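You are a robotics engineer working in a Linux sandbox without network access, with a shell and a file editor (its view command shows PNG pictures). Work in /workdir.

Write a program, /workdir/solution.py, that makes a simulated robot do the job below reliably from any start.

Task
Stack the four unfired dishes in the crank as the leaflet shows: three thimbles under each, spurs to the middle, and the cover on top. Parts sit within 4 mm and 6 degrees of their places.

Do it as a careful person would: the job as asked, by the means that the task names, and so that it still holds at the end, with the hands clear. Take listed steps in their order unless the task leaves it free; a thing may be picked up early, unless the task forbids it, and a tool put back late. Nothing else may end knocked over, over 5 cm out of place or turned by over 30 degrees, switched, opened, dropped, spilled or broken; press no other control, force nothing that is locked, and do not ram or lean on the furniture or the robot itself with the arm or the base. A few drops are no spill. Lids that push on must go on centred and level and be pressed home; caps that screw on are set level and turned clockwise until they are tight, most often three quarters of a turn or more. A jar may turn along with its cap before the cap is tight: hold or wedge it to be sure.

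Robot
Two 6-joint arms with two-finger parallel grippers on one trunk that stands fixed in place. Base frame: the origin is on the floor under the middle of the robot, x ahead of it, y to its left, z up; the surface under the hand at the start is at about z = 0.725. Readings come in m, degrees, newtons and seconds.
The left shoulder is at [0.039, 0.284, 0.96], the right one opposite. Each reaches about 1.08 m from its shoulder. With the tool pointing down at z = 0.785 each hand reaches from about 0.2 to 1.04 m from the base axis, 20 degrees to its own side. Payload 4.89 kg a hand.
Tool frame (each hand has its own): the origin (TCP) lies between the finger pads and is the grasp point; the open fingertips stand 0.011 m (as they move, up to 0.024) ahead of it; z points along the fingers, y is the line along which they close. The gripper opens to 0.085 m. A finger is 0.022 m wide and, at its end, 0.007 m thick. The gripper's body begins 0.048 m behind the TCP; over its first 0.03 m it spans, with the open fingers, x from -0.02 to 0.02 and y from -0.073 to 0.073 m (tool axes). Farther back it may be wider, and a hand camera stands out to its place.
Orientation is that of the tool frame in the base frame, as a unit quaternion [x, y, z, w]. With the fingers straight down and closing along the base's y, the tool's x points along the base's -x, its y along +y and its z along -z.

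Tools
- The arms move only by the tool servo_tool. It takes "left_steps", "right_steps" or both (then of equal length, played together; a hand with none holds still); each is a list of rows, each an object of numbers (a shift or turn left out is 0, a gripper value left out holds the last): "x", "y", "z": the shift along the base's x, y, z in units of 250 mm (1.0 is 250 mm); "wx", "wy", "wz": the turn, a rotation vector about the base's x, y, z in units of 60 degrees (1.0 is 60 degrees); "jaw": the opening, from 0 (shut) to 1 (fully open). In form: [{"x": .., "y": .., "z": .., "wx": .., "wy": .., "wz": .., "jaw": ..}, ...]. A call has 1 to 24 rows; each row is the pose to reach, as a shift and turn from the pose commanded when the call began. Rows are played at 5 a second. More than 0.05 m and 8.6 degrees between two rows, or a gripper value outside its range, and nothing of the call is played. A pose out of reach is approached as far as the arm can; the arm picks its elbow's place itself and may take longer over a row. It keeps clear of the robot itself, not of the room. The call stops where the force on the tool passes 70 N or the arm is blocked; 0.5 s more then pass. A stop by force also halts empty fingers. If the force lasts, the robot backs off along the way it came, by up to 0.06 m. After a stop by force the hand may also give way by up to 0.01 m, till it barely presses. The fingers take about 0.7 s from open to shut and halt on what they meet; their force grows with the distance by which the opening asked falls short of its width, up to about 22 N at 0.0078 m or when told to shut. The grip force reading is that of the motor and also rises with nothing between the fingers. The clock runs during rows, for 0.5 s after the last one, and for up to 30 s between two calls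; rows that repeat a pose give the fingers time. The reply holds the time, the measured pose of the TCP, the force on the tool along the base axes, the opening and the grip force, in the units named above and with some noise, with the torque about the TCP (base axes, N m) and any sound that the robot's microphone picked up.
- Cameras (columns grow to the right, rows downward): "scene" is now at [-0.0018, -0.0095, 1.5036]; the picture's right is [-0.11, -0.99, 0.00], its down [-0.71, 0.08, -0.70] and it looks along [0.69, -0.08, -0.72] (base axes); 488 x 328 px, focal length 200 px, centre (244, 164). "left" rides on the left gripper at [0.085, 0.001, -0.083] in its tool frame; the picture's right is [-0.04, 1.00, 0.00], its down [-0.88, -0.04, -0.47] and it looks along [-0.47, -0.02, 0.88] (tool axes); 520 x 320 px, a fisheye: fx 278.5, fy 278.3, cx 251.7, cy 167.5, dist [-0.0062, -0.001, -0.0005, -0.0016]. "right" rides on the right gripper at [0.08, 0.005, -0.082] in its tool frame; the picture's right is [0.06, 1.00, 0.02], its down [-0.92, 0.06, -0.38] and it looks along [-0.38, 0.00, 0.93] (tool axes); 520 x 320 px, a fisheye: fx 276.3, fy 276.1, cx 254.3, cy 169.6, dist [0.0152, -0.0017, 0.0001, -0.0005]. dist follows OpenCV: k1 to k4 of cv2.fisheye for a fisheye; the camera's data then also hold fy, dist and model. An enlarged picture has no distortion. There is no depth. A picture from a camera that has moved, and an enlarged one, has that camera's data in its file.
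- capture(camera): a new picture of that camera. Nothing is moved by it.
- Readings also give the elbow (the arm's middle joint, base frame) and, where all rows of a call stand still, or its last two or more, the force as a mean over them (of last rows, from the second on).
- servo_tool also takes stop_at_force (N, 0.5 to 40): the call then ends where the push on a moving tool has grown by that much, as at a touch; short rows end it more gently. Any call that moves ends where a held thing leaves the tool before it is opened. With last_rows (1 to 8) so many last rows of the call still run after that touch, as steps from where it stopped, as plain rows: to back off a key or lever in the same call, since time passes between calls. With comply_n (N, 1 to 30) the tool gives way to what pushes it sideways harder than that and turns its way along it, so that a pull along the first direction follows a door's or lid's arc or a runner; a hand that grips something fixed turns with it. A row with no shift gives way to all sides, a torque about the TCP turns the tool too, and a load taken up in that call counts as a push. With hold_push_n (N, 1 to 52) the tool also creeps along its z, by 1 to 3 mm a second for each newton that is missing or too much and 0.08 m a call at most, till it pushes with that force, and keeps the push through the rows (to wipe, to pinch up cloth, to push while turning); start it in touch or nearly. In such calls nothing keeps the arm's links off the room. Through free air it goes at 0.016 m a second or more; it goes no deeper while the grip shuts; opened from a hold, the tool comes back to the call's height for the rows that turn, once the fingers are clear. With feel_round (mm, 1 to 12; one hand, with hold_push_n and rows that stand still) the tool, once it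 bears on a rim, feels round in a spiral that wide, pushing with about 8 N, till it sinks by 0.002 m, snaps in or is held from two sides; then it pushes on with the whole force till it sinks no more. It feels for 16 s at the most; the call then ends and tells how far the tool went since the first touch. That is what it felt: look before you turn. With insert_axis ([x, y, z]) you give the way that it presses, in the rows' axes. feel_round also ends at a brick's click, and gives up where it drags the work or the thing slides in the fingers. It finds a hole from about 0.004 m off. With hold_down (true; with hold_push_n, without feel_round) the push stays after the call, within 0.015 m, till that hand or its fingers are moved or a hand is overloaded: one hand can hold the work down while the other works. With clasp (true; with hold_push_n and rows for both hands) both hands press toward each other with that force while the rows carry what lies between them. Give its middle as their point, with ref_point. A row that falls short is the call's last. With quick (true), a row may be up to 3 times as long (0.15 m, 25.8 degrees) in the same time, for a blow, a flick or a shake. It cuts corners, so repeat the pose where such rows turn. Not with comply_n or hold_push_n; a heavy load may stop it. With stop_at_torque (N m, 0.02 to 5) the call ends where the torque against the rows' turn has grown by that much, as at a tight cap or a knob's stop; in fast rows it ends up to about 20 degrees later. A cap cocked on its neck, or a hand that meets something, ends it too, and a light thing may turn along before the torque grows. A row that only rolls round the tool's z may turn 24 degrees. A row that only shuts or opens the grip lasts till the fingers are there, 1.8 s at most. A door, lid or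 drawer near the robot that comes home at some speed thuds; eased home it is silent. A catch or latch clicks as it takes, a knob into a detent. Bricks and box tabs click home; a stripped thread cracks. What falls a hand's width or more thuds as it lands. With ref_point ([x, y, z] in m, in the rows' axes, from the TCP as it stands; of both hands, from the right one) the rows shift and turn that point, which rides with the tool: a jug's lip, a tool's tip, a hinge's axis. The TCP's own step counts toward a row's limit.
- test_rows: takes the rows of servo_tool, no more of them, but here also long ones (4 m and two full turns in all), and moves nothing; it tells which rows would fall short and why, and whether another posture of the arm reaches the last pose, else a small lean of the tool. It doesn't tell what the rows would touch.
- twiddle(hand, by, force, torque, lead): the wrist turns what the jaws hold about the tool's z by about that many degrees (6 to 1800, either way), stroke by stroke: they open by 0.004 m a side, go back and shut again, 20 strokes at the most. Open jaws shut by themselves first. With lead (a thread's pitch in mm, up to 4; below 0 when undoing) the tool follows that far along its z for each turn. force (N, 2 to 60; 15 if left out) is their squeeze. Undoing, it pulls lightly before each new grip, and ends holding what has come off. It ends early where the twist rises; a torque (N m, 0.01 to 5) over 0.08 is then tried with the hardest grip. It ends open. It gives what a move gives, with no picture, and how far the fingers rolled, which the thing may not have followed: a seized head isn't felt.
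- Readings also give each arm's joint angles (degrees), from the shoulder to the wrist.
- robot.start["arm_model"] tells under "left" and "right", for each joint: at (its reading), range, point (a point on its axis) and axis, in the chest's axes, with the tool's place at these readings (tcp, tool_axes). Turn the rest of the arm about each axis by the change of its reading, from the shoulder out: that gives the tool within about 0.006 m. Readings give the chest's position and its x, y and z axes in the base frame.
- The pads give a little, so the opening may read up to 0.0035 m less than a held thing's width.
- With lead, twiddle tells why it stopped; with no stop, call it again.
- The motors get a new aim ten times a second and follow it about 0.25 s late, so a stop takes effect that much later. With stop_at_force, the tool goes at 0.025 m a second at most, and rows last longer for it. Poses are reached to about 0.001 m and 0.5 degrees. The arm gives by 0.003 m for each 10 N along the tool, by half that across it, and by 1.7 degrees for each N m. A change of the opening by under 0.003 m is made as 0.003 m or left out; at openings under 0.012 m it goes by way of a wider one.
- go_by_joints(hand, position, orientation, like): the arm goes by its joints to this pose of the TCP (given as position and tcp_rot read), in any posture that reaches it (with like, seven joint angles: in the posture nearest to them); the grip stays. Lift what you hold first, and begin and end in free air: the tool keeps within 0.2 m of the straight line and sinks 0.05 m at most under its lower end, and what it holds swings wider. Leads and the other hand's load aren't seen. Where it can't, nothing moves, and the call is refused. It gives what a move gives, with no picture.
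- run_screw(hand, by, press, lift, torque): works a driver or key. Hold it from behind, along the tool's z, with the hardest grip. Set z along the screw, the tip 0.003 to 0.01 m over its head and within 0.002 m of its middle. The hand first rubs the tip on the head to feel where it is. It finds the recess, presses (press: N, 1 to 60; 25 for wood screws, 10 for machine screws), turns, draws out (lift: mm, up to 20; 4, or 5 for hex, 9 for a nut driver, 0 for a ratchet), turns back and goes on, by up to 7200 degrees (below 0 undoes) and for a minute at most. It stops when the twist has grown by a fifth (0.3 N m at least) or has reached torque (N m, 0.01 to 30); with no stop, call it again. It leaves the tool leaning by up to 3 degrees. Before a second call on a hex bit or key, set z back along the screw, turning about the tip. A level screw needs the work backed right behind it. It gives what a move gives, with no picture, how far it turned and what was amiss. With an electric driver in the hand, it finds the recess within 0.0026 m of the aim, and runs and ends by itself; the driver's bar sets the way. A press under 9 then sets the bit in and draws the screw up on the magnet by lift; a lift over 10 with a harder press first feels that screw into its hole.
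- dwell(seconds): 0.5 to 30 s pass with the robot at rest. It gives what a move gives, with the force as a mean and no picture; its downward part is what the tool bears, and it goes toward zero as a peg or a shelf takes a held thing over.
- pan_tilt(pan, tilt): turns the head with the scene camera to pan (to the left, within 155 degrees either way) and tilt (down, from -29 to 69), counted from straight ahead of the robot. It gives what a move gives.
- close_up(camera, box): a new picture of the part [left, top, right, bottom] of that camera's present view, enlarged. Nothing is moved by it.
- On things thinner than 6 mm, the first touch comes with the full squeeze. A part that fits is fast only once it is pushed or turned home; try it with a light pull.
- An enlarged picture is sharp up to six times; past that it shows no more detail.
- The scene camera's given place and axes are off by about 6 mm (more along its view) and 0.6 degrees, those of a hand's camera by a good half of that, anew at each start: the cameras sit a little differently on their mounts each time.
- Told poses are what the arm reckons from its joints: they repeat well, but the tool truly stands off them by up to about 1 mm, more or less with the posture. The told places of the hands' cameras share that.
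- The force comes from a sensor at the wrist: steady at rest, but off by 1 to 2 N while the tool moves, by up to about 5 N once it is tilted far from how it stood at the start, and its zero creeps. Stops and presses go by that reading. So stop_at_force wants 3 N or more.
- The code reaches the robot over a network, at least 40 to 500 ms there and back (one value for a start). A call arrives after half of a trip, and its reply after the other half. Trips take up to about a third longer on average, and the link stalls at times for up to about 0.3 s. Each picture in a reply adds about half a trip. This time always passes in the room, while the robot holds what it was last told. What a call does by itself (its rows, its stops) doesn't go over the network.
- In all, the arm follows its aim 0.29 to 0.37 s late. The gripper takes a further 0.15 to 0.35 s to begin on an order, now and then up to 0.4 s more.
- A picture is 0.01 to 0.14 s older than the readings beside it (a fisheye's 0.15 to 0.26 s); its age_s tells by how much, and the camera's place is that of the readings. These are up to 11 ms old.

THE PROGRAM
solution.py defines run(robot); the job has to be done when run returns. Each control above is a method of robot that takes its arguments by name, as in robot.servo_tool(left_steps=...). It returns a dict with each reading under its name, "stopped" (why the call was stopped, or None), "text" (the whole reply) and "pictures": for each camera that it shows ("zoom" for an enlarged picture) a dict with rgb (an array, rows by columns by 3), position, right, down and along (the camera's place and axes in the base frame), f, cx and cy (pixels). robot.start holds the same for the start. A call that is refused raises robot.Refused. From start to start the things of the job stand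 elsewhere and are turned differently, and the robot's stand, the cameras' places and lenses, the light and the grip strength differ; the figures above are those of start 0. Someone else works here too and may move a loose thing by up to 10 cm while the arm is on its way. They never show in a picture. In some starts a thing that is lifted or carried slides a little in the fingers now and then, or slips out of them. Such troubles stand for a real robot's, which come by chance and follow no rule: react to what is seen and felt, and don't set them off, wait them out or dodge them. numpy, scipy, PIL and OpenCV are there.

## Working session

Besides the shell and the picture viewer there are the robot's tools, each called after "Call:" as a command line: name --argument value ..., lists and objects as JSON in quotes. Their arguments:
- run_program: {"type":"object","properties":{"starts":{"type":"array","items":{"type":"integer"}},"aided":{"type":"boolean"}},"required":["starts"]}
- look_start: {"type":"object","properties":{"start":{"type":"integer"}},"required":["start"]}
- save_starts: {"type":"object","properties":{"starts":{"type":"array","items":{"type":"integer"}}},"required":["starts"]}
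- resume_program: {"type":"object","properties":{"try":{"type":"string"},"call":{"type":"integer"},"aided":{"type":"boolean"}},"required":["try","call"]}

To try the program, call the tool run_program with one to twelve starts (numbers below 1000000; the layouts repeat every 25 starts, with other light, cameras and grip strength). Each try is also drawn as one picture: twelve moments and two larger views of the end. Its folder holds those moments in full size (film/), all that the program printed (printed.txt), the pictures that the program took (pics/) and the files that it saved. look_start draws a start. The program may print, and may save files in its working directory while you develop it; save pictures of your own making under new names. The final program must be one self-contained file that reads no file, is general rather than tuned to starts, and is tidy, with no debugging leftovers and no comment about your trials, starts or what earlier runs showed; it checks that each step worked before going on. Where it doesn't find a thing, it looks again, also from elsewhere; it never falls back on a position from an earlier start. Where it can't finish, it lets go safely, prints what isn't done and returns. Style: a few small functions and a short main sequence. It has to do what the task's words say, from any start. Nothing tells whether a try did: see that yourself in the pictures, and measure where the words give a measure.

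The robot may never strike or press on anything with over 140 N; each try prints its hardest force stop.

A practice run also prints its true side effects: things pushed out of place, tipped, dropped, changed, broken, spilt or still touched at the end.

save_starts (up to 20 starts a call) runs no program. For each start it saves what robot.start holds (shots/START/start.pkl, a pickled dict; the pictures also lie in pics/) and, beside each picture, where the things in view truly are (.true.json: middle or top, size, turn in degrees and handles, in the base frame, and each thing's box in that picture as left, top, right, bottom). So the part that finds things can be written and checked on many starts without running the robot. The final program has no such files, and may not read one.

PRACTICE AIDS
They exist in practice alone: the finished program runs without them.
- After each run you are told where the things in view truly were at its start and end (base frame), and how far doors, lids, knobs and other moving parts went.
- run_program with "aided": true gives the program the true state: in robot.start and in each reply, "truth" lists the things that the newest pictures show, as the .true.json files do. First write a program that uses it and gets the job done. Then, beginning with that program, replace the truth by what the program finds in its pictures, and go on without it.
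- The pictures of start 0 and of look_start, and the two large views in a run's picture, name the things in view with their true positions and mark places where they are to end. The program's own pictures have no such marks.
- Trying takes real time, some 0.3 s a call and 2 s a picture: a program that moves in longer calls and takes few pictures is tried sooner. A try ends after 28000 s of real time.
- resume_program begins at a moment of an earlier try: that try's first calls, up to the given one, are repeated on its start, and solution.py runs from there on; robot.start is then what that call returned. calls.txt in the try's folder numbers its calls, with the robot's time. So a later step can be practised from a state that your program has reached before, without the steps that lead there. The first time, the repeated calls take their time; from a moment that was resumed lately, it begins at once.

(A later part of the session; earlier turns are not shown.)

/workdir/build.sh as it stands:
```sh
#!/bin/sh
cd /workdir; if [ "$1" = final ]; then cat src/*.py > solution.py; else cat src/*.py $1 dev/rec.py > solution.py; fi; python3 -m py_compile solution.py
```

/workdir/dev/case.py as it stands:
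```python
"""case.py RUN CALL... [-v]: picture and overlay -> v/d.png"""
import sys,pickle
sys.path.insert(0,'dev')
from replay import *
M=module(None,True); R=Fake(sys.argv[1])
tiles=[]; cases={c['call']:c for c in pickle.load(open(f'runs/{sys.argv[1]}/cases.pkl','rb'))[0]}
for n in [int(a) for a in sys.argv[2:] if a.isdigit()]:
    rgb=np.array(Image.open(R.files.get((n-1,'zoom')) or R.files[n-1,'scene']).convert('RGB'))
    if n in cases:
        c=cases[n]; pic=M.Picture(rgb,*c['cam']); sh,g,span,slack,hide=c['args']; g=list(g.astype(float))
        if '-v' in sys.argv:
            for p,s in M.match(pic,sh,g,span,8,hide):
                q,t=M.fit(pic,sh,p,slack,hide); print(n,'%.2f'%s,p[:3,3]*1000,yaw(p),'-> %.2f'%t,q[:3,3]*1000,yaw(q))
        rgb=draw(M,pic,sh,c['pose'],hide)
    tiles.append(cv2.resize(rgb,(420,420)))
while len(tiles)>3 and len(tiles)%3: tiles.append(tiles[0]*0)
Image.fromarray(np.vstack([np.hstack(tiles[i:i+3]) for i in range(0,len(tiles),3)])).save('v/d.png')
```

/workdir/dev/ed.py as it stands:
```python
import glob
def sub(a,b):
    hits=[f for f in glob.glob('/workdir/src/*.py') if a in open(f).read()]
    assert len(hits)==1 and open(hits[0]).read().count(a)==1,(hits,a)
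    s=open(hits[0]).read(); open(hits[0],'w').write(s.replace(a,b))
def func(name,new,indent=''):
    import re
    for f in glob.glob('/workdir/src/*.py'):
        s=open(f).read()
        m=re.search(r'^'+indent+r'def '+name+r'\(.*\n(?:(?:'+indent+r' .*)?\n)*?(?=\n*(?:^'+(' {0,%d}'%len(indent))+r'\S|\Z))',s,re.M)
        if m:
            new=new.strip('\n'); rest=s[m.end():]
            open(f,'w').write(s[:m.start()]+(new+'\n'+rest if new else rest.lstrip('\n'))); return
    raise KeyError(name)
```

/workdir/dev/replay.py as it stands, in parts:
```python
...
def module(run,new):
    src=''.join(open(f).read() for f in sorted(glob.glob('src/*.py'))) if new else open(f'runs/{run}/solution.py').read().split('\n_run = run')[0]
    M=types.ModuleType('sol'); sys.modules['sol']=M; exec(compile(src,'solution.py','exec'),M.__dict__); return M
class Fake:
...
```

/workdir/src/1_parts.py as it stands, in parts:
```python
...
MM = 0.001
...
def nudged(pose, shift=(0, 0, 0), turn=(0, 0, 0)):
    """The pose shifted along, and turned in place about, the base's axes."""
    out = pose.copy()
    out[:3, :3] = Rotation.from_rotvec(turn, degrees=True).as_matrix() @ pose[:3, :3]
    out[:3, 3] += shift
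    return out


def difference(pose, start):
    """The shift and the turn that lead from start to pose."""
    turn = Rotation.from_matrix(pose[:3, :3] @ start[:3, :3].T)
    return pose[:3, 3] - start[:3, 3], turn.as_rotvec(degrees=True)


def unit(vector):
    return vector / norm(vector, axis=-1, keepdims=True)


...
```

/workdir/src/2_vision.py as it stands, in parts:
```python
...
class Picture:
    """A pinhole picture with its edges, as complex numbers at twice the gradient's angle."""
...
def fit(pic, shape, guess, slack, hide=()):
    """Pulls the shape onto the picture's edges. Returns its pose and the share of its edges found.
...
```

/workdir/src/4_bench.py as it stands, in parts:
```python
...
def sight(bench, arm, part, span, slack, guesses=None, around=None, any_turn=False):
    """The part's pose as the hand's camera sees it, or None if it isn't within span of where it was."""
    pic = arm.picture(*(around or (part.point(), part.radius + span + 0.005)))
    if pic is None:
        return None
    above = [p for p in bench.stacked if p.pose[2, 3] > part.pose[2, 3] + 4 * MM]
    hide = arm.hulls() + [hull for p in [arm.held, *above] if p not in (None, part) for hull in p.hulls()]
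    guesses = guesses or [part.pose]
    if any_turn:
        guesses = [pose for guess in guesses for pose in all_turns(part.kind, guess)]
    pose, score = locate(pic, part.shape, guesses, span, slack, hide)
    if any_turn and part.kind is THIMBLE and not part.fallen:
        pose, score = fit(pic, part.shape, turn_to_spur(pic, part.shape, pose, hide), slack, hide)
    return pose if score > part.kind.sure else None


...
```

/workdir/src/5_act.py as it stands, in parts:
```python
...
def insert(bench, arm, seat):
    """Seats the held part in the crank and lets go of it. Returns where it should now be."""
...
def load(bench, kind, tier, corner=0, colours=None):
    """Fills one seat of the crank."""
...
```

View /workdir/v/d.png

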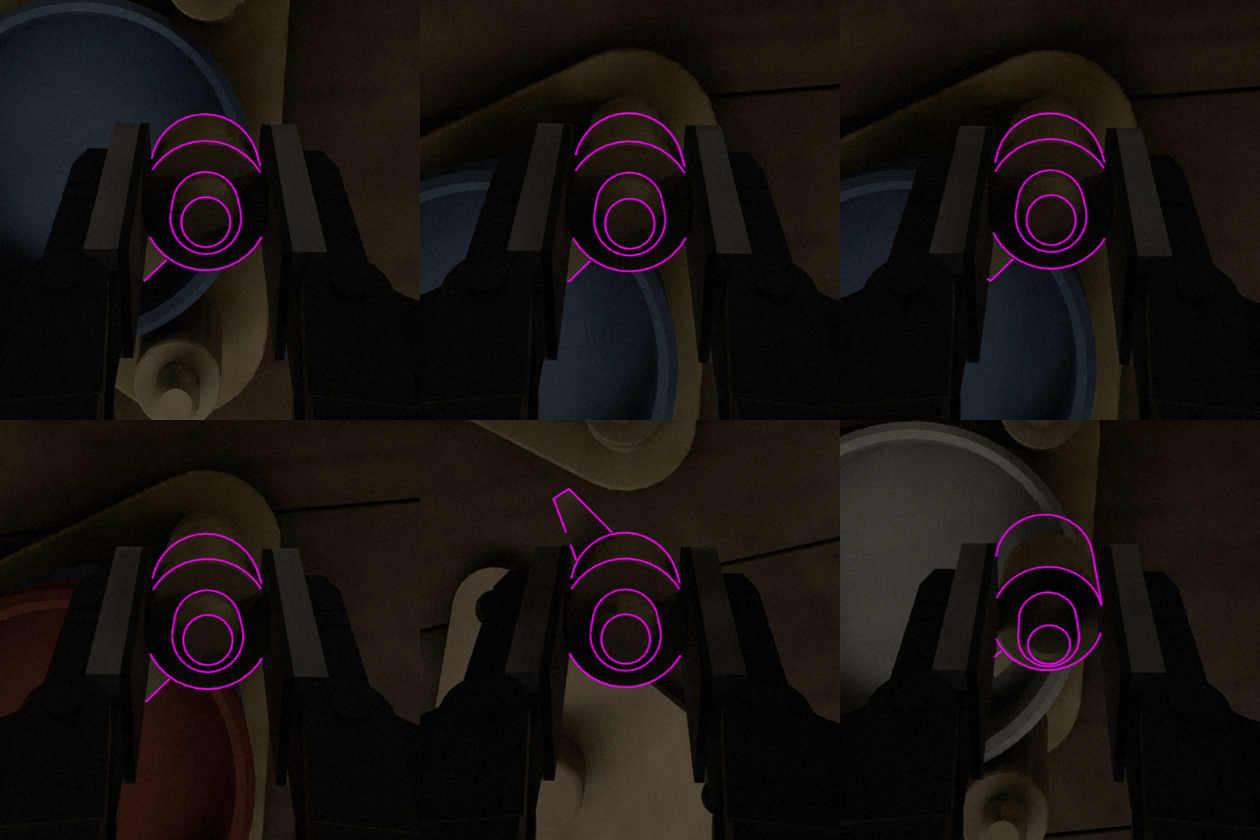

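```bash
cd /workdir && cat dev/replay.py | head -70; cat > dev/dark.py <<'E'
import sys,pickle
sys.path.insert(0,'dev')
from replay import *
M=module(None,True); run='030_start110'; R=Fake(run)
cases={c['call']:c for c in pickle.load(open(f'runs/{run}/cases.pkl','rb'))[0]}
tiles=[]
for n in (140,150,182,594,681,812):
    rgb=np.array(Image.open(R.files[n-1,'zoom']).convert('RGB')); c=cases[n]; pic=M.Picture(rgb,*c['cam'])
    print(n,rgb.shape,rgb.mean().round(1),'grain %.4f'%pic.grain,'med6 %.4f'%(6*np.median(abs(pic.edge))),'px/mm %.1f'%(pic.f/1000/np.linalg.norm(c['pose'][:3,3]-pic.position)))
    tiles.append(cv2.resize((np.clip(rgb/np.percentile(rgb,98),0,1)**0.7*255).astype(np.uint8),(420,420)))
Image.fromarray(np.vstack([np.hstack(tiles[i:i+3]) for i in (0,3)])).save('v/d.png')
E
python3 dev/dark.py; grep -E "#(67[3-9]|68[0-9]) " runs/030_start110/trace.txt | cut -c1-200
```

```text
"""replay.py RUN [-n: use present src] [-v] ; saves overlays of every locate in v/ov/"""
import sys,pickle,glob,os,types,time,shutil,numpy as np,cv2
from PIL import Image
np.set_printoptions(precision=1,suppress=True,linewidth=220)
class End(BaseException): pass
def module(run,new):
    src=''.join(open(f).read() for f in sorted(glob.glob('src/*.py'))) if new else open(f'runs/{run}/solution.py').read().split('\n_run = run')[0]
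    M=types.ModuleType('sol'); sys.modules['sol']=M; exec(compile(src,'solution.py','exec'),M.__dict__); return M
class Fake:
    class Refused(Exception): pass
    def __init__(s,run,verbose=False):
        s.start,s.log=pickle.load(open(f'runs/{run}/log.pkl','rb')); s.i=0; s.cases=[]; s.verbose=verbose; s.truth=s.start.get('truth')
        fs=[f for f in sorted(glob.glob(f'runs/{run}/pics/*.png'),key=lambda f:int(os.path.basename(f).split('_')[0])) if not os.path.basename(f).startswith('000')]
        s.files={}
        for i,(n,k,r) in enumerate(s.log):
            if isinstance(r,dict):
                for c in r['pictures']: s.files[i,c]=fs.pop(0)
    def reply(s,i):
        r=dict(s.log[i][2]); r['pictures']={c:dict(v,rgb=np.array(Image.open(s.files[i,c]).convert('RGB'))) for c,v in r['pictures'].items()}
        return r
    def __getattr__(s,name):
        def call(**kw):
            if s.i>=len(s.log): raise End('log ends')
            n,k,r=s.log[s.i]; s.i+=1
            if n!=name: raise End(f'diverged at {s.i}: {n} vs {name}')
            if isinstance(r,str): print('  REFUSED',r); raise s.Refused(r)
            r=s.reply(s.i-1)
            if r.get('truth'): s.truth=r['truth']
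            if n=='servo_tool':
                h='left' if 'left_steps' in k else 'right'
                extra=[l for l in r['text'].split('\n') if not l.startswith(('time_s','left_','right_','chest','head','left joints','right joints'))]
                if s.verbose or extra: print(f'  #{s.i} t={r["time_s"]} {h[0]}',np.array(r[h+'_position'])*1000,'F',r[h+'_force'],'w',r[h+'_gripper_width'],' '.join(extra).replace('the force on the tool changed by as much as was asked','TOUCH').replace("; the commanded pose now lies on the row's line, as far along as the tool got",'')[:200])
            return r
        return call
def draw(M,pic,shape,pose,hide=(),im=None,col=(255,0,255)):
    im=np.ascontiguousarray(pic.rgb.clip(0,255).astype(np.uint8)) if im is None else im
    for u,v in pic.project(M.outline(pic,shape,pose,hide)[0]): cv2.circle(im,(int(u*16),int(v*16)),10,col,-1,cv2.LINE_AA,4)
    return im
def yaw(p): return round(float(np.degrees(np.arctan2(p[1,0],p[0,0]))),1)
def trace(M,R,out):
    shutil.rmtree(out,ignore_errors=True); os.makedirs(out); last={}
    loc=M.locate
    def locate(pic,shape,guesses,span,slack,hide=()):
        p,s=loc(pic,shape,guesses,span,slack,hide); f=sys._getframe(1); guess=f.f_locals["part"].pose if "part" in f.f_locals else guesses[len(guesses)//2]; who=f.f_code.co_name
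        if who in('sight','read_leaflet'):
            if who=='sight':
                g=f.f_back
                while g.f_code.co_name.startswith('<'): g=g.f_back
                who=g.f_code.co_name+' '+f.f_locals['part'].kind.name+' '+f.f_locals['arm'].side[0]
                R.cases.append(dict(call=R.i,who=g.f_code.co_name,kind=f.f_locals['part'].kind.name,size=f.f_locals['part'].size,file=R.files[R.i-1,'zoom'],cam=(pic.position,pic.axes,pic.f,(pic.matrix@pic.axes[2])[:2]),args=(shape,guesses,span,slack,hide),pose=p,score=s,truth=R.truth,prior=guess,tool=f.f_locals['arm'].pose))
            d,t=M.difference(p,guess)
            print(f'#{R.i} {who} s={s:.2f}',p[:3,3]*1000,yaw(p),'d',d*1000,t)
            Image.fromarray(draw(M,pic,shape,p,hide)).save(f'{out}/{R.i}.png',compress_level=1)
        else: last[id(p)]=s; last['pic']=pic; last.setdefault('keep',[]).append(p)
        return p,s
    M.locate=locate
    def wrap(name,after,owner=M):
        if not hasattr(owner,name): return
        fn=getattr(owner,name)
        def w(*a,**k):
            r=fn(*a,**k); after(r,*a,**k); return r
        setattr(owner,name,w)
    def sv(r,b,*a,**k):
        ps=[p for p in [b.base,*b.loose] if p]; im=None
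        print(f'#{R.i} survey',r,' '.join(f'{p.kind.name[0]}{p.score:.2f}' for p in ps))
        P=lambda p:(p.kind.name,p.pose,p.size,p.score,p.colour)
        pickle.dump(dict(h=b.height,size=b.size,se=b.scene_error,base=P(b.base),leaflet=b.leaflet,area=b.area,loose=[P(p) for p in b.loose],stacked=[P(p) for p in b.stacked],eyes=[a.eye_error for a in b.arms]),open(f'{out}/state{R.i}.pkl','wb'))
        for p in ps: im=draw(M,last['pic'],p.shape,p.pose,im=im)
        if im is not None: Image.fromarray(im).save(f'{out}/survey{R.i}.png',compress_level=1)
    wrap('survey',sv)
140 (520, 520, 3) 18.8 grain 0.0917 med6 0.0917 px/mm 6.4
150 (520, 520, 3) 15.6 grain 0.1165 med6 0.1170 px/mm 5.3
182 (520, 520, 3) 17.0 grain 0.1005 med6 0.1019 px/mm 7.2
594 (520, 520, 3) 21.0 grain 0.0983 med6 0.0990 px/mm 5.3
681 (520, 520, 3) 20.5 grain 0.1050 med6 0.1060 px/mm 4.8
812 (520, 520, 3) 34.7 grain 0.0543 med6 0.0552 px/mm 6.5
#673 look_at thimble r s=0.69 [ 781.5 -390.3  724.7] -9.7 d [ 6.5 -1.8  0. ] [ 0.7  0.9 41.3]
== #673 n=12 thimble right cost 17.9 final True rel -146.2 lean 26 head -155.6->-10.8 goal [927.9 -73.3 828.3] 135.5
  #674 t=1855.9 r [ 788.5 -388.1  798.5] F [-0.4, -0.3, -0.2] w 0.0355 
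#675 pick thimble r s=0.74 [ 782.4 -390.3  724.9] -9.5 d [0.8 0.1 0.2] [-0.2 -1.5  0.2]
  #676 t=1859.1 r [ 787.9 -388.1  759.6] F [-0.4, -0.8, 0.5] w 0.0355 
  #677 t=1861.5 r [ 787.9 -388.1  759.7] F [-0.3, -0.7, 0.4] w 0.0233 
  #678 t=1863.7 r [ 788.  -387.6  807.9] F [-0.4, -0.2, -0.7] w 0.0226 
  #679 t=1869.3 r [ 847.5 -171.2  862.4] F [1.0, -0.1, -1.0] w 0.0226 
  #680 t=1872.1 r [878.1 -64.6 889. ] F [1.2, 0.0, 0.0] w 0.0226 
#681 check_hold thimble r s=0.29 [888.7 -66.8 838. ] 135.1 d [  4.3  -0.6 -16.3] [ -2.4 -14.3   0.4]
!! #681 MISHAP the thimble has slipped
  #682 t=1874.4 l [330.2 679.8 979.9] F [-0.3, 0.2, -0.7] w 0.0851 
  #683 t=1880.0 r [ 800.7 -341.7  821.4] F [0.3, 0.1, -0.7] w 0.0226 
  #684 t=1882.6 r [ 788.1 -388.3  809.6] F [-0.3, -0.3, -0.3] w 0.0226 
  #685 t=1887.7 r [ 787.7 -387.5  781.4] F [0.0, -0.6, 0.3] w 0.0226 stopped in row 22 (right hand): TOUCH
  #686 t=1890.1 r [ 787.7 -387.5  781.4] F [-0.4, -0.2, 0.0] w 0.0355 
  #687 t=1892.2 r [ 787.8 -387.5  831.3] F [-0.7, -0.2, 0.0] w 0.0355 
  #688 t=1893.6 r [ 787.8 -387.5  831.2] F [-0.3, -0.4, -0.2] w 0.0355 
  #689 t=1899.2 r [ 434.1 -613.7  979.6] F [-0.3, -0.3, 0.1] w 0.0355 
```

View /workdir/v/d.png

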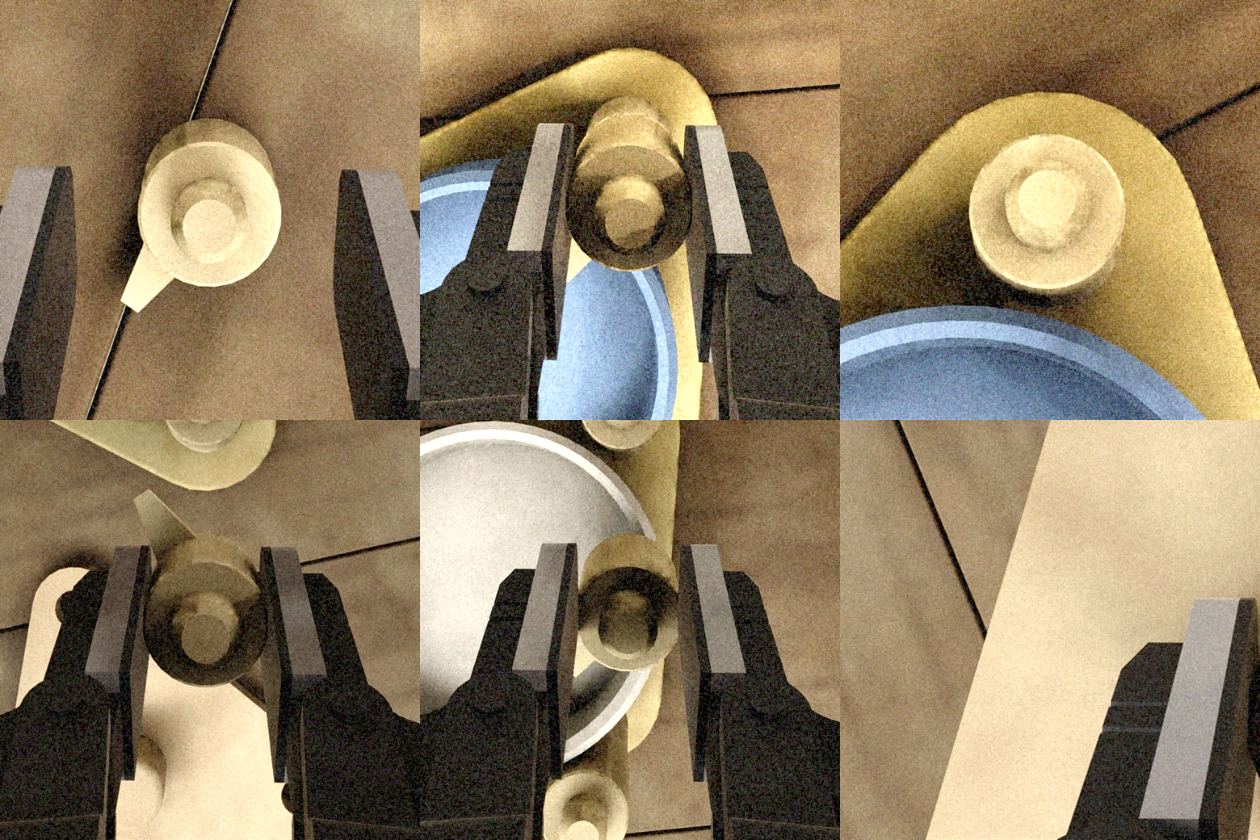

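```bash
cd /workdir && cat > dev/grain.py <<'E'
import sys,pickle
sys.path.insert(0,'dev')
from replay import *
M=module(None,True)
for run in sorted(os.path.basename(d) for d in glob.glob('runs/02[78]_*')+glob.glob('runs/030_*')):
    R=Fake(run); cs=pickle.load(open(f'runs/{run}/cases.pkl','rb'))[0]
    out=[]
    for side in ('left','right'):
        sel=[c for c in cs if c['who']=='check_hold' and c['kind']=='thimble' and R.log[c['call']-1][1]['camera']==side]
        if not sel: continue
        g=[];m=[]
        for c in sel[::4]:
            rgb=np.array(Image.open(R.files[c['call']-1,'zoom']).convert('RGB')); g.append(M.Picture(rgb,*c['cam']).grain); m.append(rgb.mean())
        s=[c['score'] for c in sel]
        out.append('%s mean %3.0f grain %.3f score %.2f/%.2f'%(side[0],np.mean(m),np.median(g),min(s),np.median(s)))
    print(run,' | '.join(out))
E
python3 dev/grain.py
```

```text
027_start30 l mean  80 grain 0.037 score 0.69/0.77 | r mean  84 grain 0.023 score 0.74/0.79
027_start31 r mean  77 grain 0.019 score 0.46/0.65
027_start36 
027_start51 l mean  80 grain 0.017 score 0.68/0.75 | r mean  88 grain 0.013 score 0.84/0.84
027_start53 l mean  94 grain 0.017 score 0.62/0.78 | r mean  70 grain 0.014 score 0.74/0.78
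027_start54 l mean  73 grain 0.051 score 0.58/0.76 | r mean  57 grain 0.033 score 0.71/0.73
027_start57 l mean  81 grain 0.014 score 0.81/0.83 | r mean  74 grain 0.034 score 0.64/0.71
027_start58 l mean  75 grain 0.012 score 0.34/0.79 | r mean  80 grain 0.026 score 0.70/0.75
027_start59 l mean  67 grain 0.059 score 0.55/0.71 | r mean  58 grain 0.013 score 0.54/0.72
027_start62 l mean  74 grain 0.013 score 0.59/0.77 | r mean  68 grain 0.026 score 0.72/0.79
028_start36 l mean  77 grain 0.019 score 0.75/0.81 | r mean  69 grain 0.026 score 0.63/0.73
028_start50 l mean 116 grain 0.054 score 0.69/0.71 | r mean  73 grain 0.013 score 0.71/0.79
028_start52 l mean  68 grain 0.074 score 0.54/0.72 | r mean  56 grain 0.054 score 0.60/0.65
028_start55 l mean  58 grain 0.075 score 0.43/0.69 | r mean  71 grain 0.010 score 0.70/0.78
028_start56 r mean  83 grain 0.035 score 0.70/0.79
028_start58 l mean  69 grain 0.014 score 0.73/0.79 | r mean  77 grain 0.022 score 0.76/0.76
028_start60 l mean 110 grain 0.025 score 0.67/0.73 | r mean  93 grain 0.038 score 0.71/0.77
028_start61 l mean  76 grain 0.040 score 0.64/0.69 | r mean  67 grain 0.086 score 0.65/0.70
028_start75 l mean  85 grain 0.016 score 0.76/0.79 | r mean  73 grain 0.021 score 0.54/0.71
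028_start76 l mean  76 grain 0.023 score 0.68/0.77 | r mean  59 grain 0.061 score 0.76/0.76
028_start77 l mean  71 grain 0.049 score 0.63/0.75 | r mean  74 grain 0.021 score 0.73/0.78
028_start78 l mean  77 grain 0.057 score 0.67/0.78 | r mean  92 grain 0.020 score 0.71/0.75
030_start100 l mean  69 grain 0.039 score 0.71/0.73 | r mean  65 grain 0.014 score 0.71/0.76
030_start101 l mean  57 grain 0.052 score 0.64/0.72 | r mean  42 grain 0.057 score 0.76/0.76
030_start102 l mean  81 grain 0.048 score 0.58/0.72 | r mean  67 grain 0.024 score 0.66/0.72
030_start103 l mean  80 grain 0.053 score 0.64/0.71 | r mean  79 grain 0.049 score 0.69/0.74
030_start104 l mean  77 grain 0.031 score 0.64/0.74 | r mean  53 grain 0.053 score 0.69/0.69
030_start105 l mean  69 grain 0.039 score 0.71/0.76 | r mean 106 grain 0.014 score 0.73/0.77
030_start106 r mean 112 grain 0.047 score 0.67/0.74
030_start107 l mean  60 grain 0.015 score 0.66/0.75 | r mean  68 grain 0.012 score 0.69/0.80
030_start108 l mean  70 grain 0.021 score 0.71/0.78 | r mean  65 grain 0.028 score 0.75/0.77
030_start109 l mean  60 grain 0.053 score 0.60/0.68 | r mean  60 grain 0.064 score 0.64/0.75
030_start110 l mean  62 grain 0.075 score 0.62/0.74 | r mean  18 grain 0.107 score 0.29/0.52
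030_start86 l mean  65 grain 0.067 score 0.53/0.64 | r mean  62 grain 0.037 score 0.64/0.73
```

```bash
cd /workdir && cat > dev/blur.py <<'E'
import sys,pickle
sys.path.insert(0,'dev')
from replay import *
import collections
cv2.setNumThreads(1)
M=module(None,True)
def soften(pic,sig):
    p=M.Picture.__new__(M.Picture); p.__dict__.update(pic.__dict__)
    soft=cv2.GaussianBlur(np.sqrt(p.rgb.astype(np.float32)+10),(0,0),sig)/32
    p.edge=((cv2.Scharr(soft,-1,1,0)+1j*cv2.Scharr(soft,-1,0,1))**2).sum(2); p.grain=max(6*np.median(abs(p.edge[::3,::3])),0.004); return p
rng=np.random.default_rng(0)
for run in sys.argv[1:]:
    R=Fake(run); cs=pickle.load(open(f'runs/{run}/cases.pkl','rb'))[0]; res=collections.defaultdict(list)
    for c in cs:
        if c['score']<0.35: continue
        rgb=np.array(Image.open(R.files[c['call']-1,'zoom']).convert('RGB')); pic=M.Picture(rgb,*c['cam'])
        if pic.grain<0.04: continue
        sh,g,span,slack,hide=c['args']; row=[]
        off=M.nudged(c['pose'],np.r_[M.unit(rng.normal(size=2))*0.006,0])
        for sig in (0.9,1.2,1.5,1.9):
            p=soften(pic,sig); q,s=M.fit(p,sh,c['pose'],slack,hide); q2,s2=M.fit(p,sh,off,slack,hide)
            row.append((s,np.linalg.norm((q-c['prior'])[:2,3])*1000,s2 if np.linalg.norm((q2-q)[:2,3])>0.002 else np.nan))
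        res[c['who'],c['kind']].append(row)
    print(run)
    for k,v in sorted(res.items()):
        v=np.array(v)
        if len(v)>5: print('  %-22s n=%3d'%(' '.join(k),len(v)),' | '.join('%.2f/%.2f d%.2f f%.2f/%.2f'%(v[:,i,0].min(),np.median(v[:,i,0]),np.median(v[:,i,1]),np.nanmedian(v[:,i,2]),np.nanmax(v[:,i,2])) for i in range(4)))
E
(python3 dev/blur.py 030_start110 028_start55 > /tmp/a.txt 2>&1 &  python3 dev/blur.py 028_start52 030_start86 > /tmp/b.txt 2>&1; wait); cat /tmp/a.txt /tmp/b.txt
```

```text
030_start110
  check_hold dish        n=  8 0.74/0.83 d0.66 f0.28/0.30 | 0.76/0.85 d0.66 f0.28/0.31 | 0.77/0.85 d0.66 f0.28/0.31 | 0.77/0.84 d0.66 f0.28/0.30
  check_hold thimble     n= 48 0.42/0.56 d0.34 f0.12/0.18 | 0.43/0.56 d0.36 f0.12/0.19 | 0.43/0.56 d0.36 f0.12/0.19 | 0.41/0.55 d0.40 f0.11/0.19
  inspect thimble        n= 36 0.49/0.62 d0.85 f0.12/0.19 | 0.51/0.65 d0.85 f0.12/0.20 | 0.51/0.65 d0.86 f0.11/0.20 | 0.51/0.64 d0.87 f0.11/0.19
  look_at thimble        n= 23 0.66/0.73 d6.16 f0.14/0.17 | 0.65/0.74 d6.13 f0.14/0.17 | 0.63/0.74 d6.11 f0.14/0.18 | 0.65/0.74 d6.09 f0.14/0.18
  pick thimble           n= 23 0.66/0.70 d0.24 f0.12/0.15 | 0.68/0.71 d0.24 f0.12/0.15 | 0.69/0.73 d0.26 f0.11/0.15 | 0.69/0.73 d0.28 f0.11/0.14
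  take_aim thimble       n= 34 0.44/0.55 d0.89 f0.10/0.18 | 0.44/0.57 d0.89 f0.10/0.18 | 0.45/0.58 d0.90 f0.09/0.17 | 0.45/0.58 d0.92 f0.09/0.17
028_start55
  check_hold dish        n=  6 0.83/0.85 d0.97 f0.30/0.32 | 0.82/0.85 d0.99 f0.30/0.32 | 0.80/0.85 d1.02 f0.29/0.33 | 0.78/0.81 d1.03 f0.27/0.31
  check_hold thimble     n= 22 0.45/0.69 d0.43 f0.13/0.21 | 0.45/0.68 d0.48 f0.13/0.20 | 0.45/0.67 d0.50 f0.13/0.19 | 0.43/0.62 d0.50 f0.12/0.18
  inspect thimble        n= 18 0.57/0.73 d0.78 f0.13/0.17 | 0.58/0.73 d0.78 f0.12/0.17 | 0.58/0.73 d0.79 f0.12/0.18 | 0.57/0.71 d0.79 f0.11/0.17
  look_at thimble        n=  8 0.77/0.83 d3.45 f0.18/0.19 | 0.77/0.83 d3.43 f0.18/0.20 | 0.76/0.81 d3.42 f0.17/0.21 | 0.74/0.78 d3.40 f0.17/0.21
  pick thimble           n= 10 0.74/0.78 d0.49 f0.13/0.17 | 0.75/0.78 d0.50 f0.13/0.18 | 0.75/0.78 d0.50 f0.13/0.17 | 0.73/0.77 d0.50 f0.12/0.17
  take_aim thimble       n= 12 0.59/0.66 d0.74 f0.11/0.15 | 0.59/0.68 d0.75 f0.11/0.14 | 0.57/0.68 d0.76 f0.11/0.14 | 0.54/0.65 d0.78 f0.09/0.12
028_start52
  check_hold dish        n=  8 0.89/0.89 d0.99 f0.28/0.33 | 0.88/0.90 d0.99 f0.28/0.33 | 0.83/0.89 d0.98 f0.28/0.33 | 0.80/0.88 d1.00 f0.27/0.34
  check_hold thimble     n= 26 0.60/0.71 d0.37 f0.14/0.23 | 0.59/0.70 d0.38 f0.14/0.23 | 0.55/0.68 d0.38 f0.13/0.22 | 0.51/0.64 d0.38 f0.12/0.20
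  find_base base         n=  6 0.85/0.88 d0.47 f0.55/0.66 | 0.84/0.87 d0.45 f0.54/0.67 | 0.82/0.85 d0.44 f0.53/0.65 | 0.80/0.82 d0.42 f0.52/0.64
  inspect thimble        n= 14 0.64/0.75 d0.36 f0.15/0.22 | 0.64/0.75 d0.36 f0.14/0.22 | 0.64/0.74 d0.35 f0.13/0.21 | 0.60/0.71 d0.36 f0.13/0.20
  look_at thimble        n=  6 0.81/0.82 d3.46 f0.15/0.17 | 0.80/0.82 d3.46 f0.15/0.18 | 0.80/0.81 d3.46 f0.15/0.18 | 0.76/0.79 d3.47 f0.14/0.17
  pick thimble           n=  9 0.76/0.79 d0.37 f0.12/0.16 | 0.76/0.80 d0.37 f0.12/0.16 | 0.75/0.79 d0.37 f0.12/0.16 | 0.73/0.78 d0.38 f0.11/0.15
  take_aim thimble       n= 12 0.60/0.72 d0.51 f0.12/0.19 | 0.61/0.72 d0.51 f0.11/0.19 | 0.60/0.71 d0.51 f0.11/0.18 | 0.58/0.67 d0.52 f0.10/0.16
030_start86
  check_hold dish        n= 10 0.76/0.82 d0.66 f0.30/0.35 | 0.77/0.83 d0.64 f0.30/0.35 | 0.76/0.83 d0.62 f0.30/0.36 | 0.75/0.82 d0.60 f0.29/0.35
  check_hold thimble     n= 14 0.53/0.67 d0.37 f0.13/0.18 | 0.53/0.66 d0.39 f0.13/0.18 | 0.52/0.65 d0.41 f0.13/0.17 | 0.51/0.61 d0.45 f0.12/0.16
  inspect thimble        n= 22 0.49/0.67 d0.44 f0.12/0.20 | 0.49/0.67 d0.43 f0.13/0.20 | 0.48/0.66 d0.42 f0.12/0.19 | 0.44/0.64 d0.41 f0.12/0.18
  look_at thimble        n=  6 0.78/0.79 d3.77 f0.15/0.16 | 0.78/0.80 d3.79 f0.15/0.16 | 0.77/0.79 d3.81 f0.14/0.17 | 0.74/0.75 d3.85 f0.14/0.17
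  pick thimble           n=  6 0.68/0.75 d0.26 f0.12/0.19 | 0.69/0.76 d0.27 f0.13/0.19 | 0.69/0.76 d0.27 f0.12/0.19 | 0.68/0.75 d0.27 f0.12/0.19
  take_aim thimble       n= 11 0.58/0.64 d0.60 f0.11/0.16 | 0.59/0.65 d0.60 f0.10/0.16 | 0.59/0.64 d0.60 f0.10/0.16 | 0.59/0.63 d0.61 f0.09/0.15
```

```bash
cd /workdir && cat > dev/low.py <<'E'
import sys,pickle
sys.path.insert(0,'dev')
from replay import *
M=module(None,True); sure={k.name:k.sure for k in (M.BASE,M.COVER,M.DISH,M.THIMBLE)}
rows=[]
for run in sorted(os.path.basename(d) for d in glob.glob('runs/02[789]_*')+glob.glob('runs/030_*')):
    for c in pickle.load(open(f'runs/{run}/cases.pkl','rb'))[0]:
        if sure[c['kind']]-0.2<c['score']<=sure[c['kind']] and c['prior'] is not None:
            d,t=M.difference(c['pose'],c['prior']); rows.append((np.linalg.norm(d)*1000,'%s#%d %s %s %.2f t%.0f'%(run[1:].replace('_start','/'),c['call'],c['who'][:5],c['kind'][0],c['score'],np.linalg.norm(t))))
print('; '.join('%.1f %s'%r for r in sorted(rows)))
E
python3 dev/low.py
```

```text
0.3 30/110#449 check t 0.44 t0; 0.4 30/110#487 check t 0.45 t0; 0.4 30/110#182 take_ t 0.44 t0; 0.5 30/110#188 take_ t 0.46 t0; 0.6 30/110#382 check t 0.44 t1; 0.6 30/110#255 check t 0.48 t0; 0.6 30/110#150 check t 0.45 t1; 0.6 30/110#179 take_ t 0.47 t0; 0.7 30/110#185 take_ t 0.47 t0; 0.8 30/110#594 check t 0.46 t0; 0.8 30/110#222 check t 0.43 t1; 0.9 30/110#714 take_ t 0.47 t0; 1.0 30/110#415 check t 0.45 t1; 1.1 30/110#711 take_ t 0.48 t0; 1.2 30/110#480 take_ t 0.47 t0; 1.3 30/110#522 check t 0.42 t2; 1.9 30/103#450 take_ t 0.48 t0; 2.3 29/83#120 pick t 0.45 t2; 3.3 27/31#313 check t 0.46 t6; 3.8 30/104#460 take_ t 0.29 t0; 3.8 28/55#356 check t 0.43 t1; 4.6 27/31#371 take_ t 0.36 t0; 4.8 27/54#470 take_ t 0.36 t0; 4.9 29/81#460 take_ t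 0.42 t0; 6.1 30/86#537 check c 0.45 t12; 6.8 30/106#256 take_ t 0.38 t0; 16.9 30/110#681 check t 0.29 t15; 20.0 29/82#448 look_ t 0.34 t36; 21.9 28/76#371 look_ t 0.41 t99; 24.3 27/58#607 check t 0.34 t1; 25.2 29/82#423 look_ t 0.34 t48; 30.3 28/76#373 look_ t 0.34 t9
```

```bash
cd /workdir && python3 - <<'E'
import sys; sys.path.insert(0,'dev')
from ed import *
sub("""    return pose if score > part.kind.sure else None
""","""    unmoved = norm(difference(pose, part.pose)[0]) < 2.5 * MM      # which takes less proof, as in dim light
    return pose if score > part.kind.sure - 0.12 * unmoved else None
""")
E
ls shots | tr '\n' ' '; python3 dev/case.py 030_start86 537; cp v/d.png v/e.png; grep -E "#(53[0-9]|54[0-3]) " runs/030_start86/trace.txt | cut -c1-160
```

```text
0 1 10 11 12 2 3 4 5 6 7 8 9 #530 look_at cover r s=0.93 [1011.4 -360.1  730.5] 49.2 d [ 2.6 -1.3  0.9] [ 0.1 -0.5  0.4]
== #530 n=16 cover right cost 17.7 final True rel -30.0 lean 25 head 19.2->37.0 goal [859.3 -61.2 863.8] 67.0
  #531 t=1381.5 r [1005.  -361.8  806.7] F [-2.6, -1.1, 0.2] w 0.036 
#532 pick cover r s=0.90 [1011.  -360.5  730.4] 49.2 d [-0.4 -0.4 -0.1] [0.1 0.1 0. ]
  #533 t=1384.6 r [1004.9 -363.   766.4] F [-1.9, -1.3, 0.3] w 0.036 
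  #534 t=1386.7 r [1004.8 -363.   766.5] F [-3.3, -1.3, 0.5] w 0.0244 
  #535 t=1388.8 r [1004.8 -362.7  816.6] F [-2.1, -1.4, -1.8] w 0.0244 
  #536 t=1393.7 r [818.7 -92.  925.4] F [-2.3, -1.8, -1.5] w 0.0237 
#537 check_hold cover r s=0.45 [829.3 -89.4 890.7] 65.9 d [ 5.7 -1.6  1.5] [-7.1  9.8 -1.6]
!! #537 MISHAP the cover has slipped
  #538 t=1396.0 l [330.1 680.  980.2] F [-0.5, 0.4, 1.1] w 0.0848 
  #539 t=1400.9 r [1004.5 -363.5  816.4] F [-2.4, -1.0, -2.3] w 0.0237 
  #540 t=1406.4 r [1005.3 -362.7  783.8] F [-2.4, -0.9, -1.1] w 0.0237 
  #541 t=1408.8 r [1004.4 -362.7  776.5] F [-2.7, -1.4, 1.2] w 0.0237 stopped in row 9 (right hand): TOUCH
  #542 t=1410.9 r [1004.5 -362.7  776.4] F [-2.1, -1.5, 0.5] w 0.0368 
  #543 t=1413.0 r [1004.5 -362.8  826.2] F [-1.9, -1.2, 0.0] w 0.0368 
```

Call:
save_starts --starts '[111,112,125,126,127,128,129,130,131,132,133,134,135,136,137,150,151,152,153,154]'

```text
shots/111: start.pkl, pics/000_scene.true.json, pics/000_right.true.json, pics/000_left.true.json
shots/112: start.pkl, pics/000_scene.true.json, pics/000_right.true.json, pics/000_left.true.json
shots/125: start.pkl, pics/000_scene.true.json, pics/000_right.true.json, pics/000_left.true.json
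shots/126: start.pkl, pics/000_scene.true.json, pics/000_right.true.json, pics/000_left.true.json
shots/127: start.pkl, pics/000_scene.true.json, pics/000_right.true.json, pics/000_left.true.json
shots/128: start.pkl, pics/000_scene.true.json, pics/000_right.true.json, pics/000_left.true.json
shots/129: start.pkl, pics/000_scene.true.json, pics/000_right.true.json, pics/000_left.true.json
shots/130: start.pkl, pics/000_scene.true.json, pics/000_right.true.json, pics/000_left.true.json
shots/131: start.pkl, pics/000_scene.true.json, pics/000_right.true.json, pics/000_left.true.json
shots/132: start.pkl, pics/000_scene.true.json, pics/000_right.true.json, pics/000_left.true.json
shots/133: start.pkl, pics/000_scene.true.json, pics/000_right.true.json, pics/000_left.true.json
shots/134: start.pkl, pics/000_scene.true.json, pics/000_right.true.json, pics/000_left.true.json
shots/135: start.pkl, pics/000_scene.true.json, pics/000_right.true.json, pics/000_left.true.json
shots/136: start.pkl, pics/000_scene.true.json, pics/000_right.true.json, pics/000_left.true.json
shots/137: start.pkl, pics/000_scene.true.json, pics/000_right.true.json, pics/000_left.true.json
shots/150: start.pkl, pics/000_scene.true.json, pics/000_right.true.json, pics/000_left.true.json
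shots/151: start.pkl, pics/000_scene.true.json, pics/000_right.true.json, pics/000_left.true.json
shots/152: start.pkl, pics/000_scene.true.json, pics/000_right.true.json, pics/000_left.true.json
shots/153: start.pkl, pics/000_scene.true.json, pics/000_right.true.json, pics/000_left.true.json
shots/154: start.pkl, pics/000_scene.true.json, pics/000_right.true.json, pics/000_left.true.json
```

```bash
cd /workdir && cat > dev/bright.py <<'E'
import sys,pickle
sys.path.insert(0,'dev')
from replay import *
M=module(None,True); rows={}
for d in glob.glob('shots/*')+glob.glob('runs/02[6789]_*')+glob.glob('runs/03*'):
    n=int(d.split('start')[-1].split('/')[-1]); r=[]
    try:
        for c in ('scene','left','right'):
            rgb=np.array(Image.open(f'{d}/pics/000_{c}.png').convert('RGB')); r+=[rgb.mean(),(rgb.max(2)>250).mean()]
        rows[n]=r
    except Exception as e: pass
for k,c in enumerate(('scene','left','right')):
    o=sorted(rows,key=lambda n:rows[n][2*k])
    print(c,len(o),' '.join('%d:%.0f'%(n,rows[n][2*k]) for n in o[:8]+[o[len(o)//2]]+o[-6:]),'| clipped',' '.join('%d:%.2f'%(n,rows[n][2*k+1]) for n in sorted(rows,key=lambda n:-rows[n][2*k+1])[:4]))
E
python3 dev/bright.py
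```

```text
scene 81 2:92 6:92 112:93 151:97 86:98 104:98 129:99 100:99 10:112 102:132 0:133 1:134 154:137 128:139 101:139 | clipped 101:0.18 51:0.12 154:0.11 1:0.11
left 81 80:66 152:67 150:68 129:69 11:69 101:71 108:72 86:72 125:91 27:109 102:111 62:114 128:116 137:117 60:122 | clipped 85:0.02 132:0.02 60:0.01 30:0.01
right 81 110:28 101:76 131:78 151:81 152:81 54:83 107:84 100:85 109:100 112:120 60:121 27:123 105:130 78:142 82:145 | clipped 82:0.09 130:0.06 78:0.05 106:0.04
```

```bash
cd /workdir && grep -n "unmoved" src/*.py && diff -rq src src_bak30; ./build.sh && python3 dev/chk.py 030_start86 030_start100 030_start101 030_start102 030_start103 030_start104
```

```text
src/4_bench.py:224:    unmoved = norm(difference(pose, part.pose)[0]) < 2.5 * MM      # which takes less proof, as in dim light
src/4_bench.py:225:    return pose if score > part.kind.sure - 0.12 * unmoved else None
Files src/2_vision.py and src_bak30/2_vision.py differ
Files src/4_bench.py and src_bak30/4_bench.py differ
```

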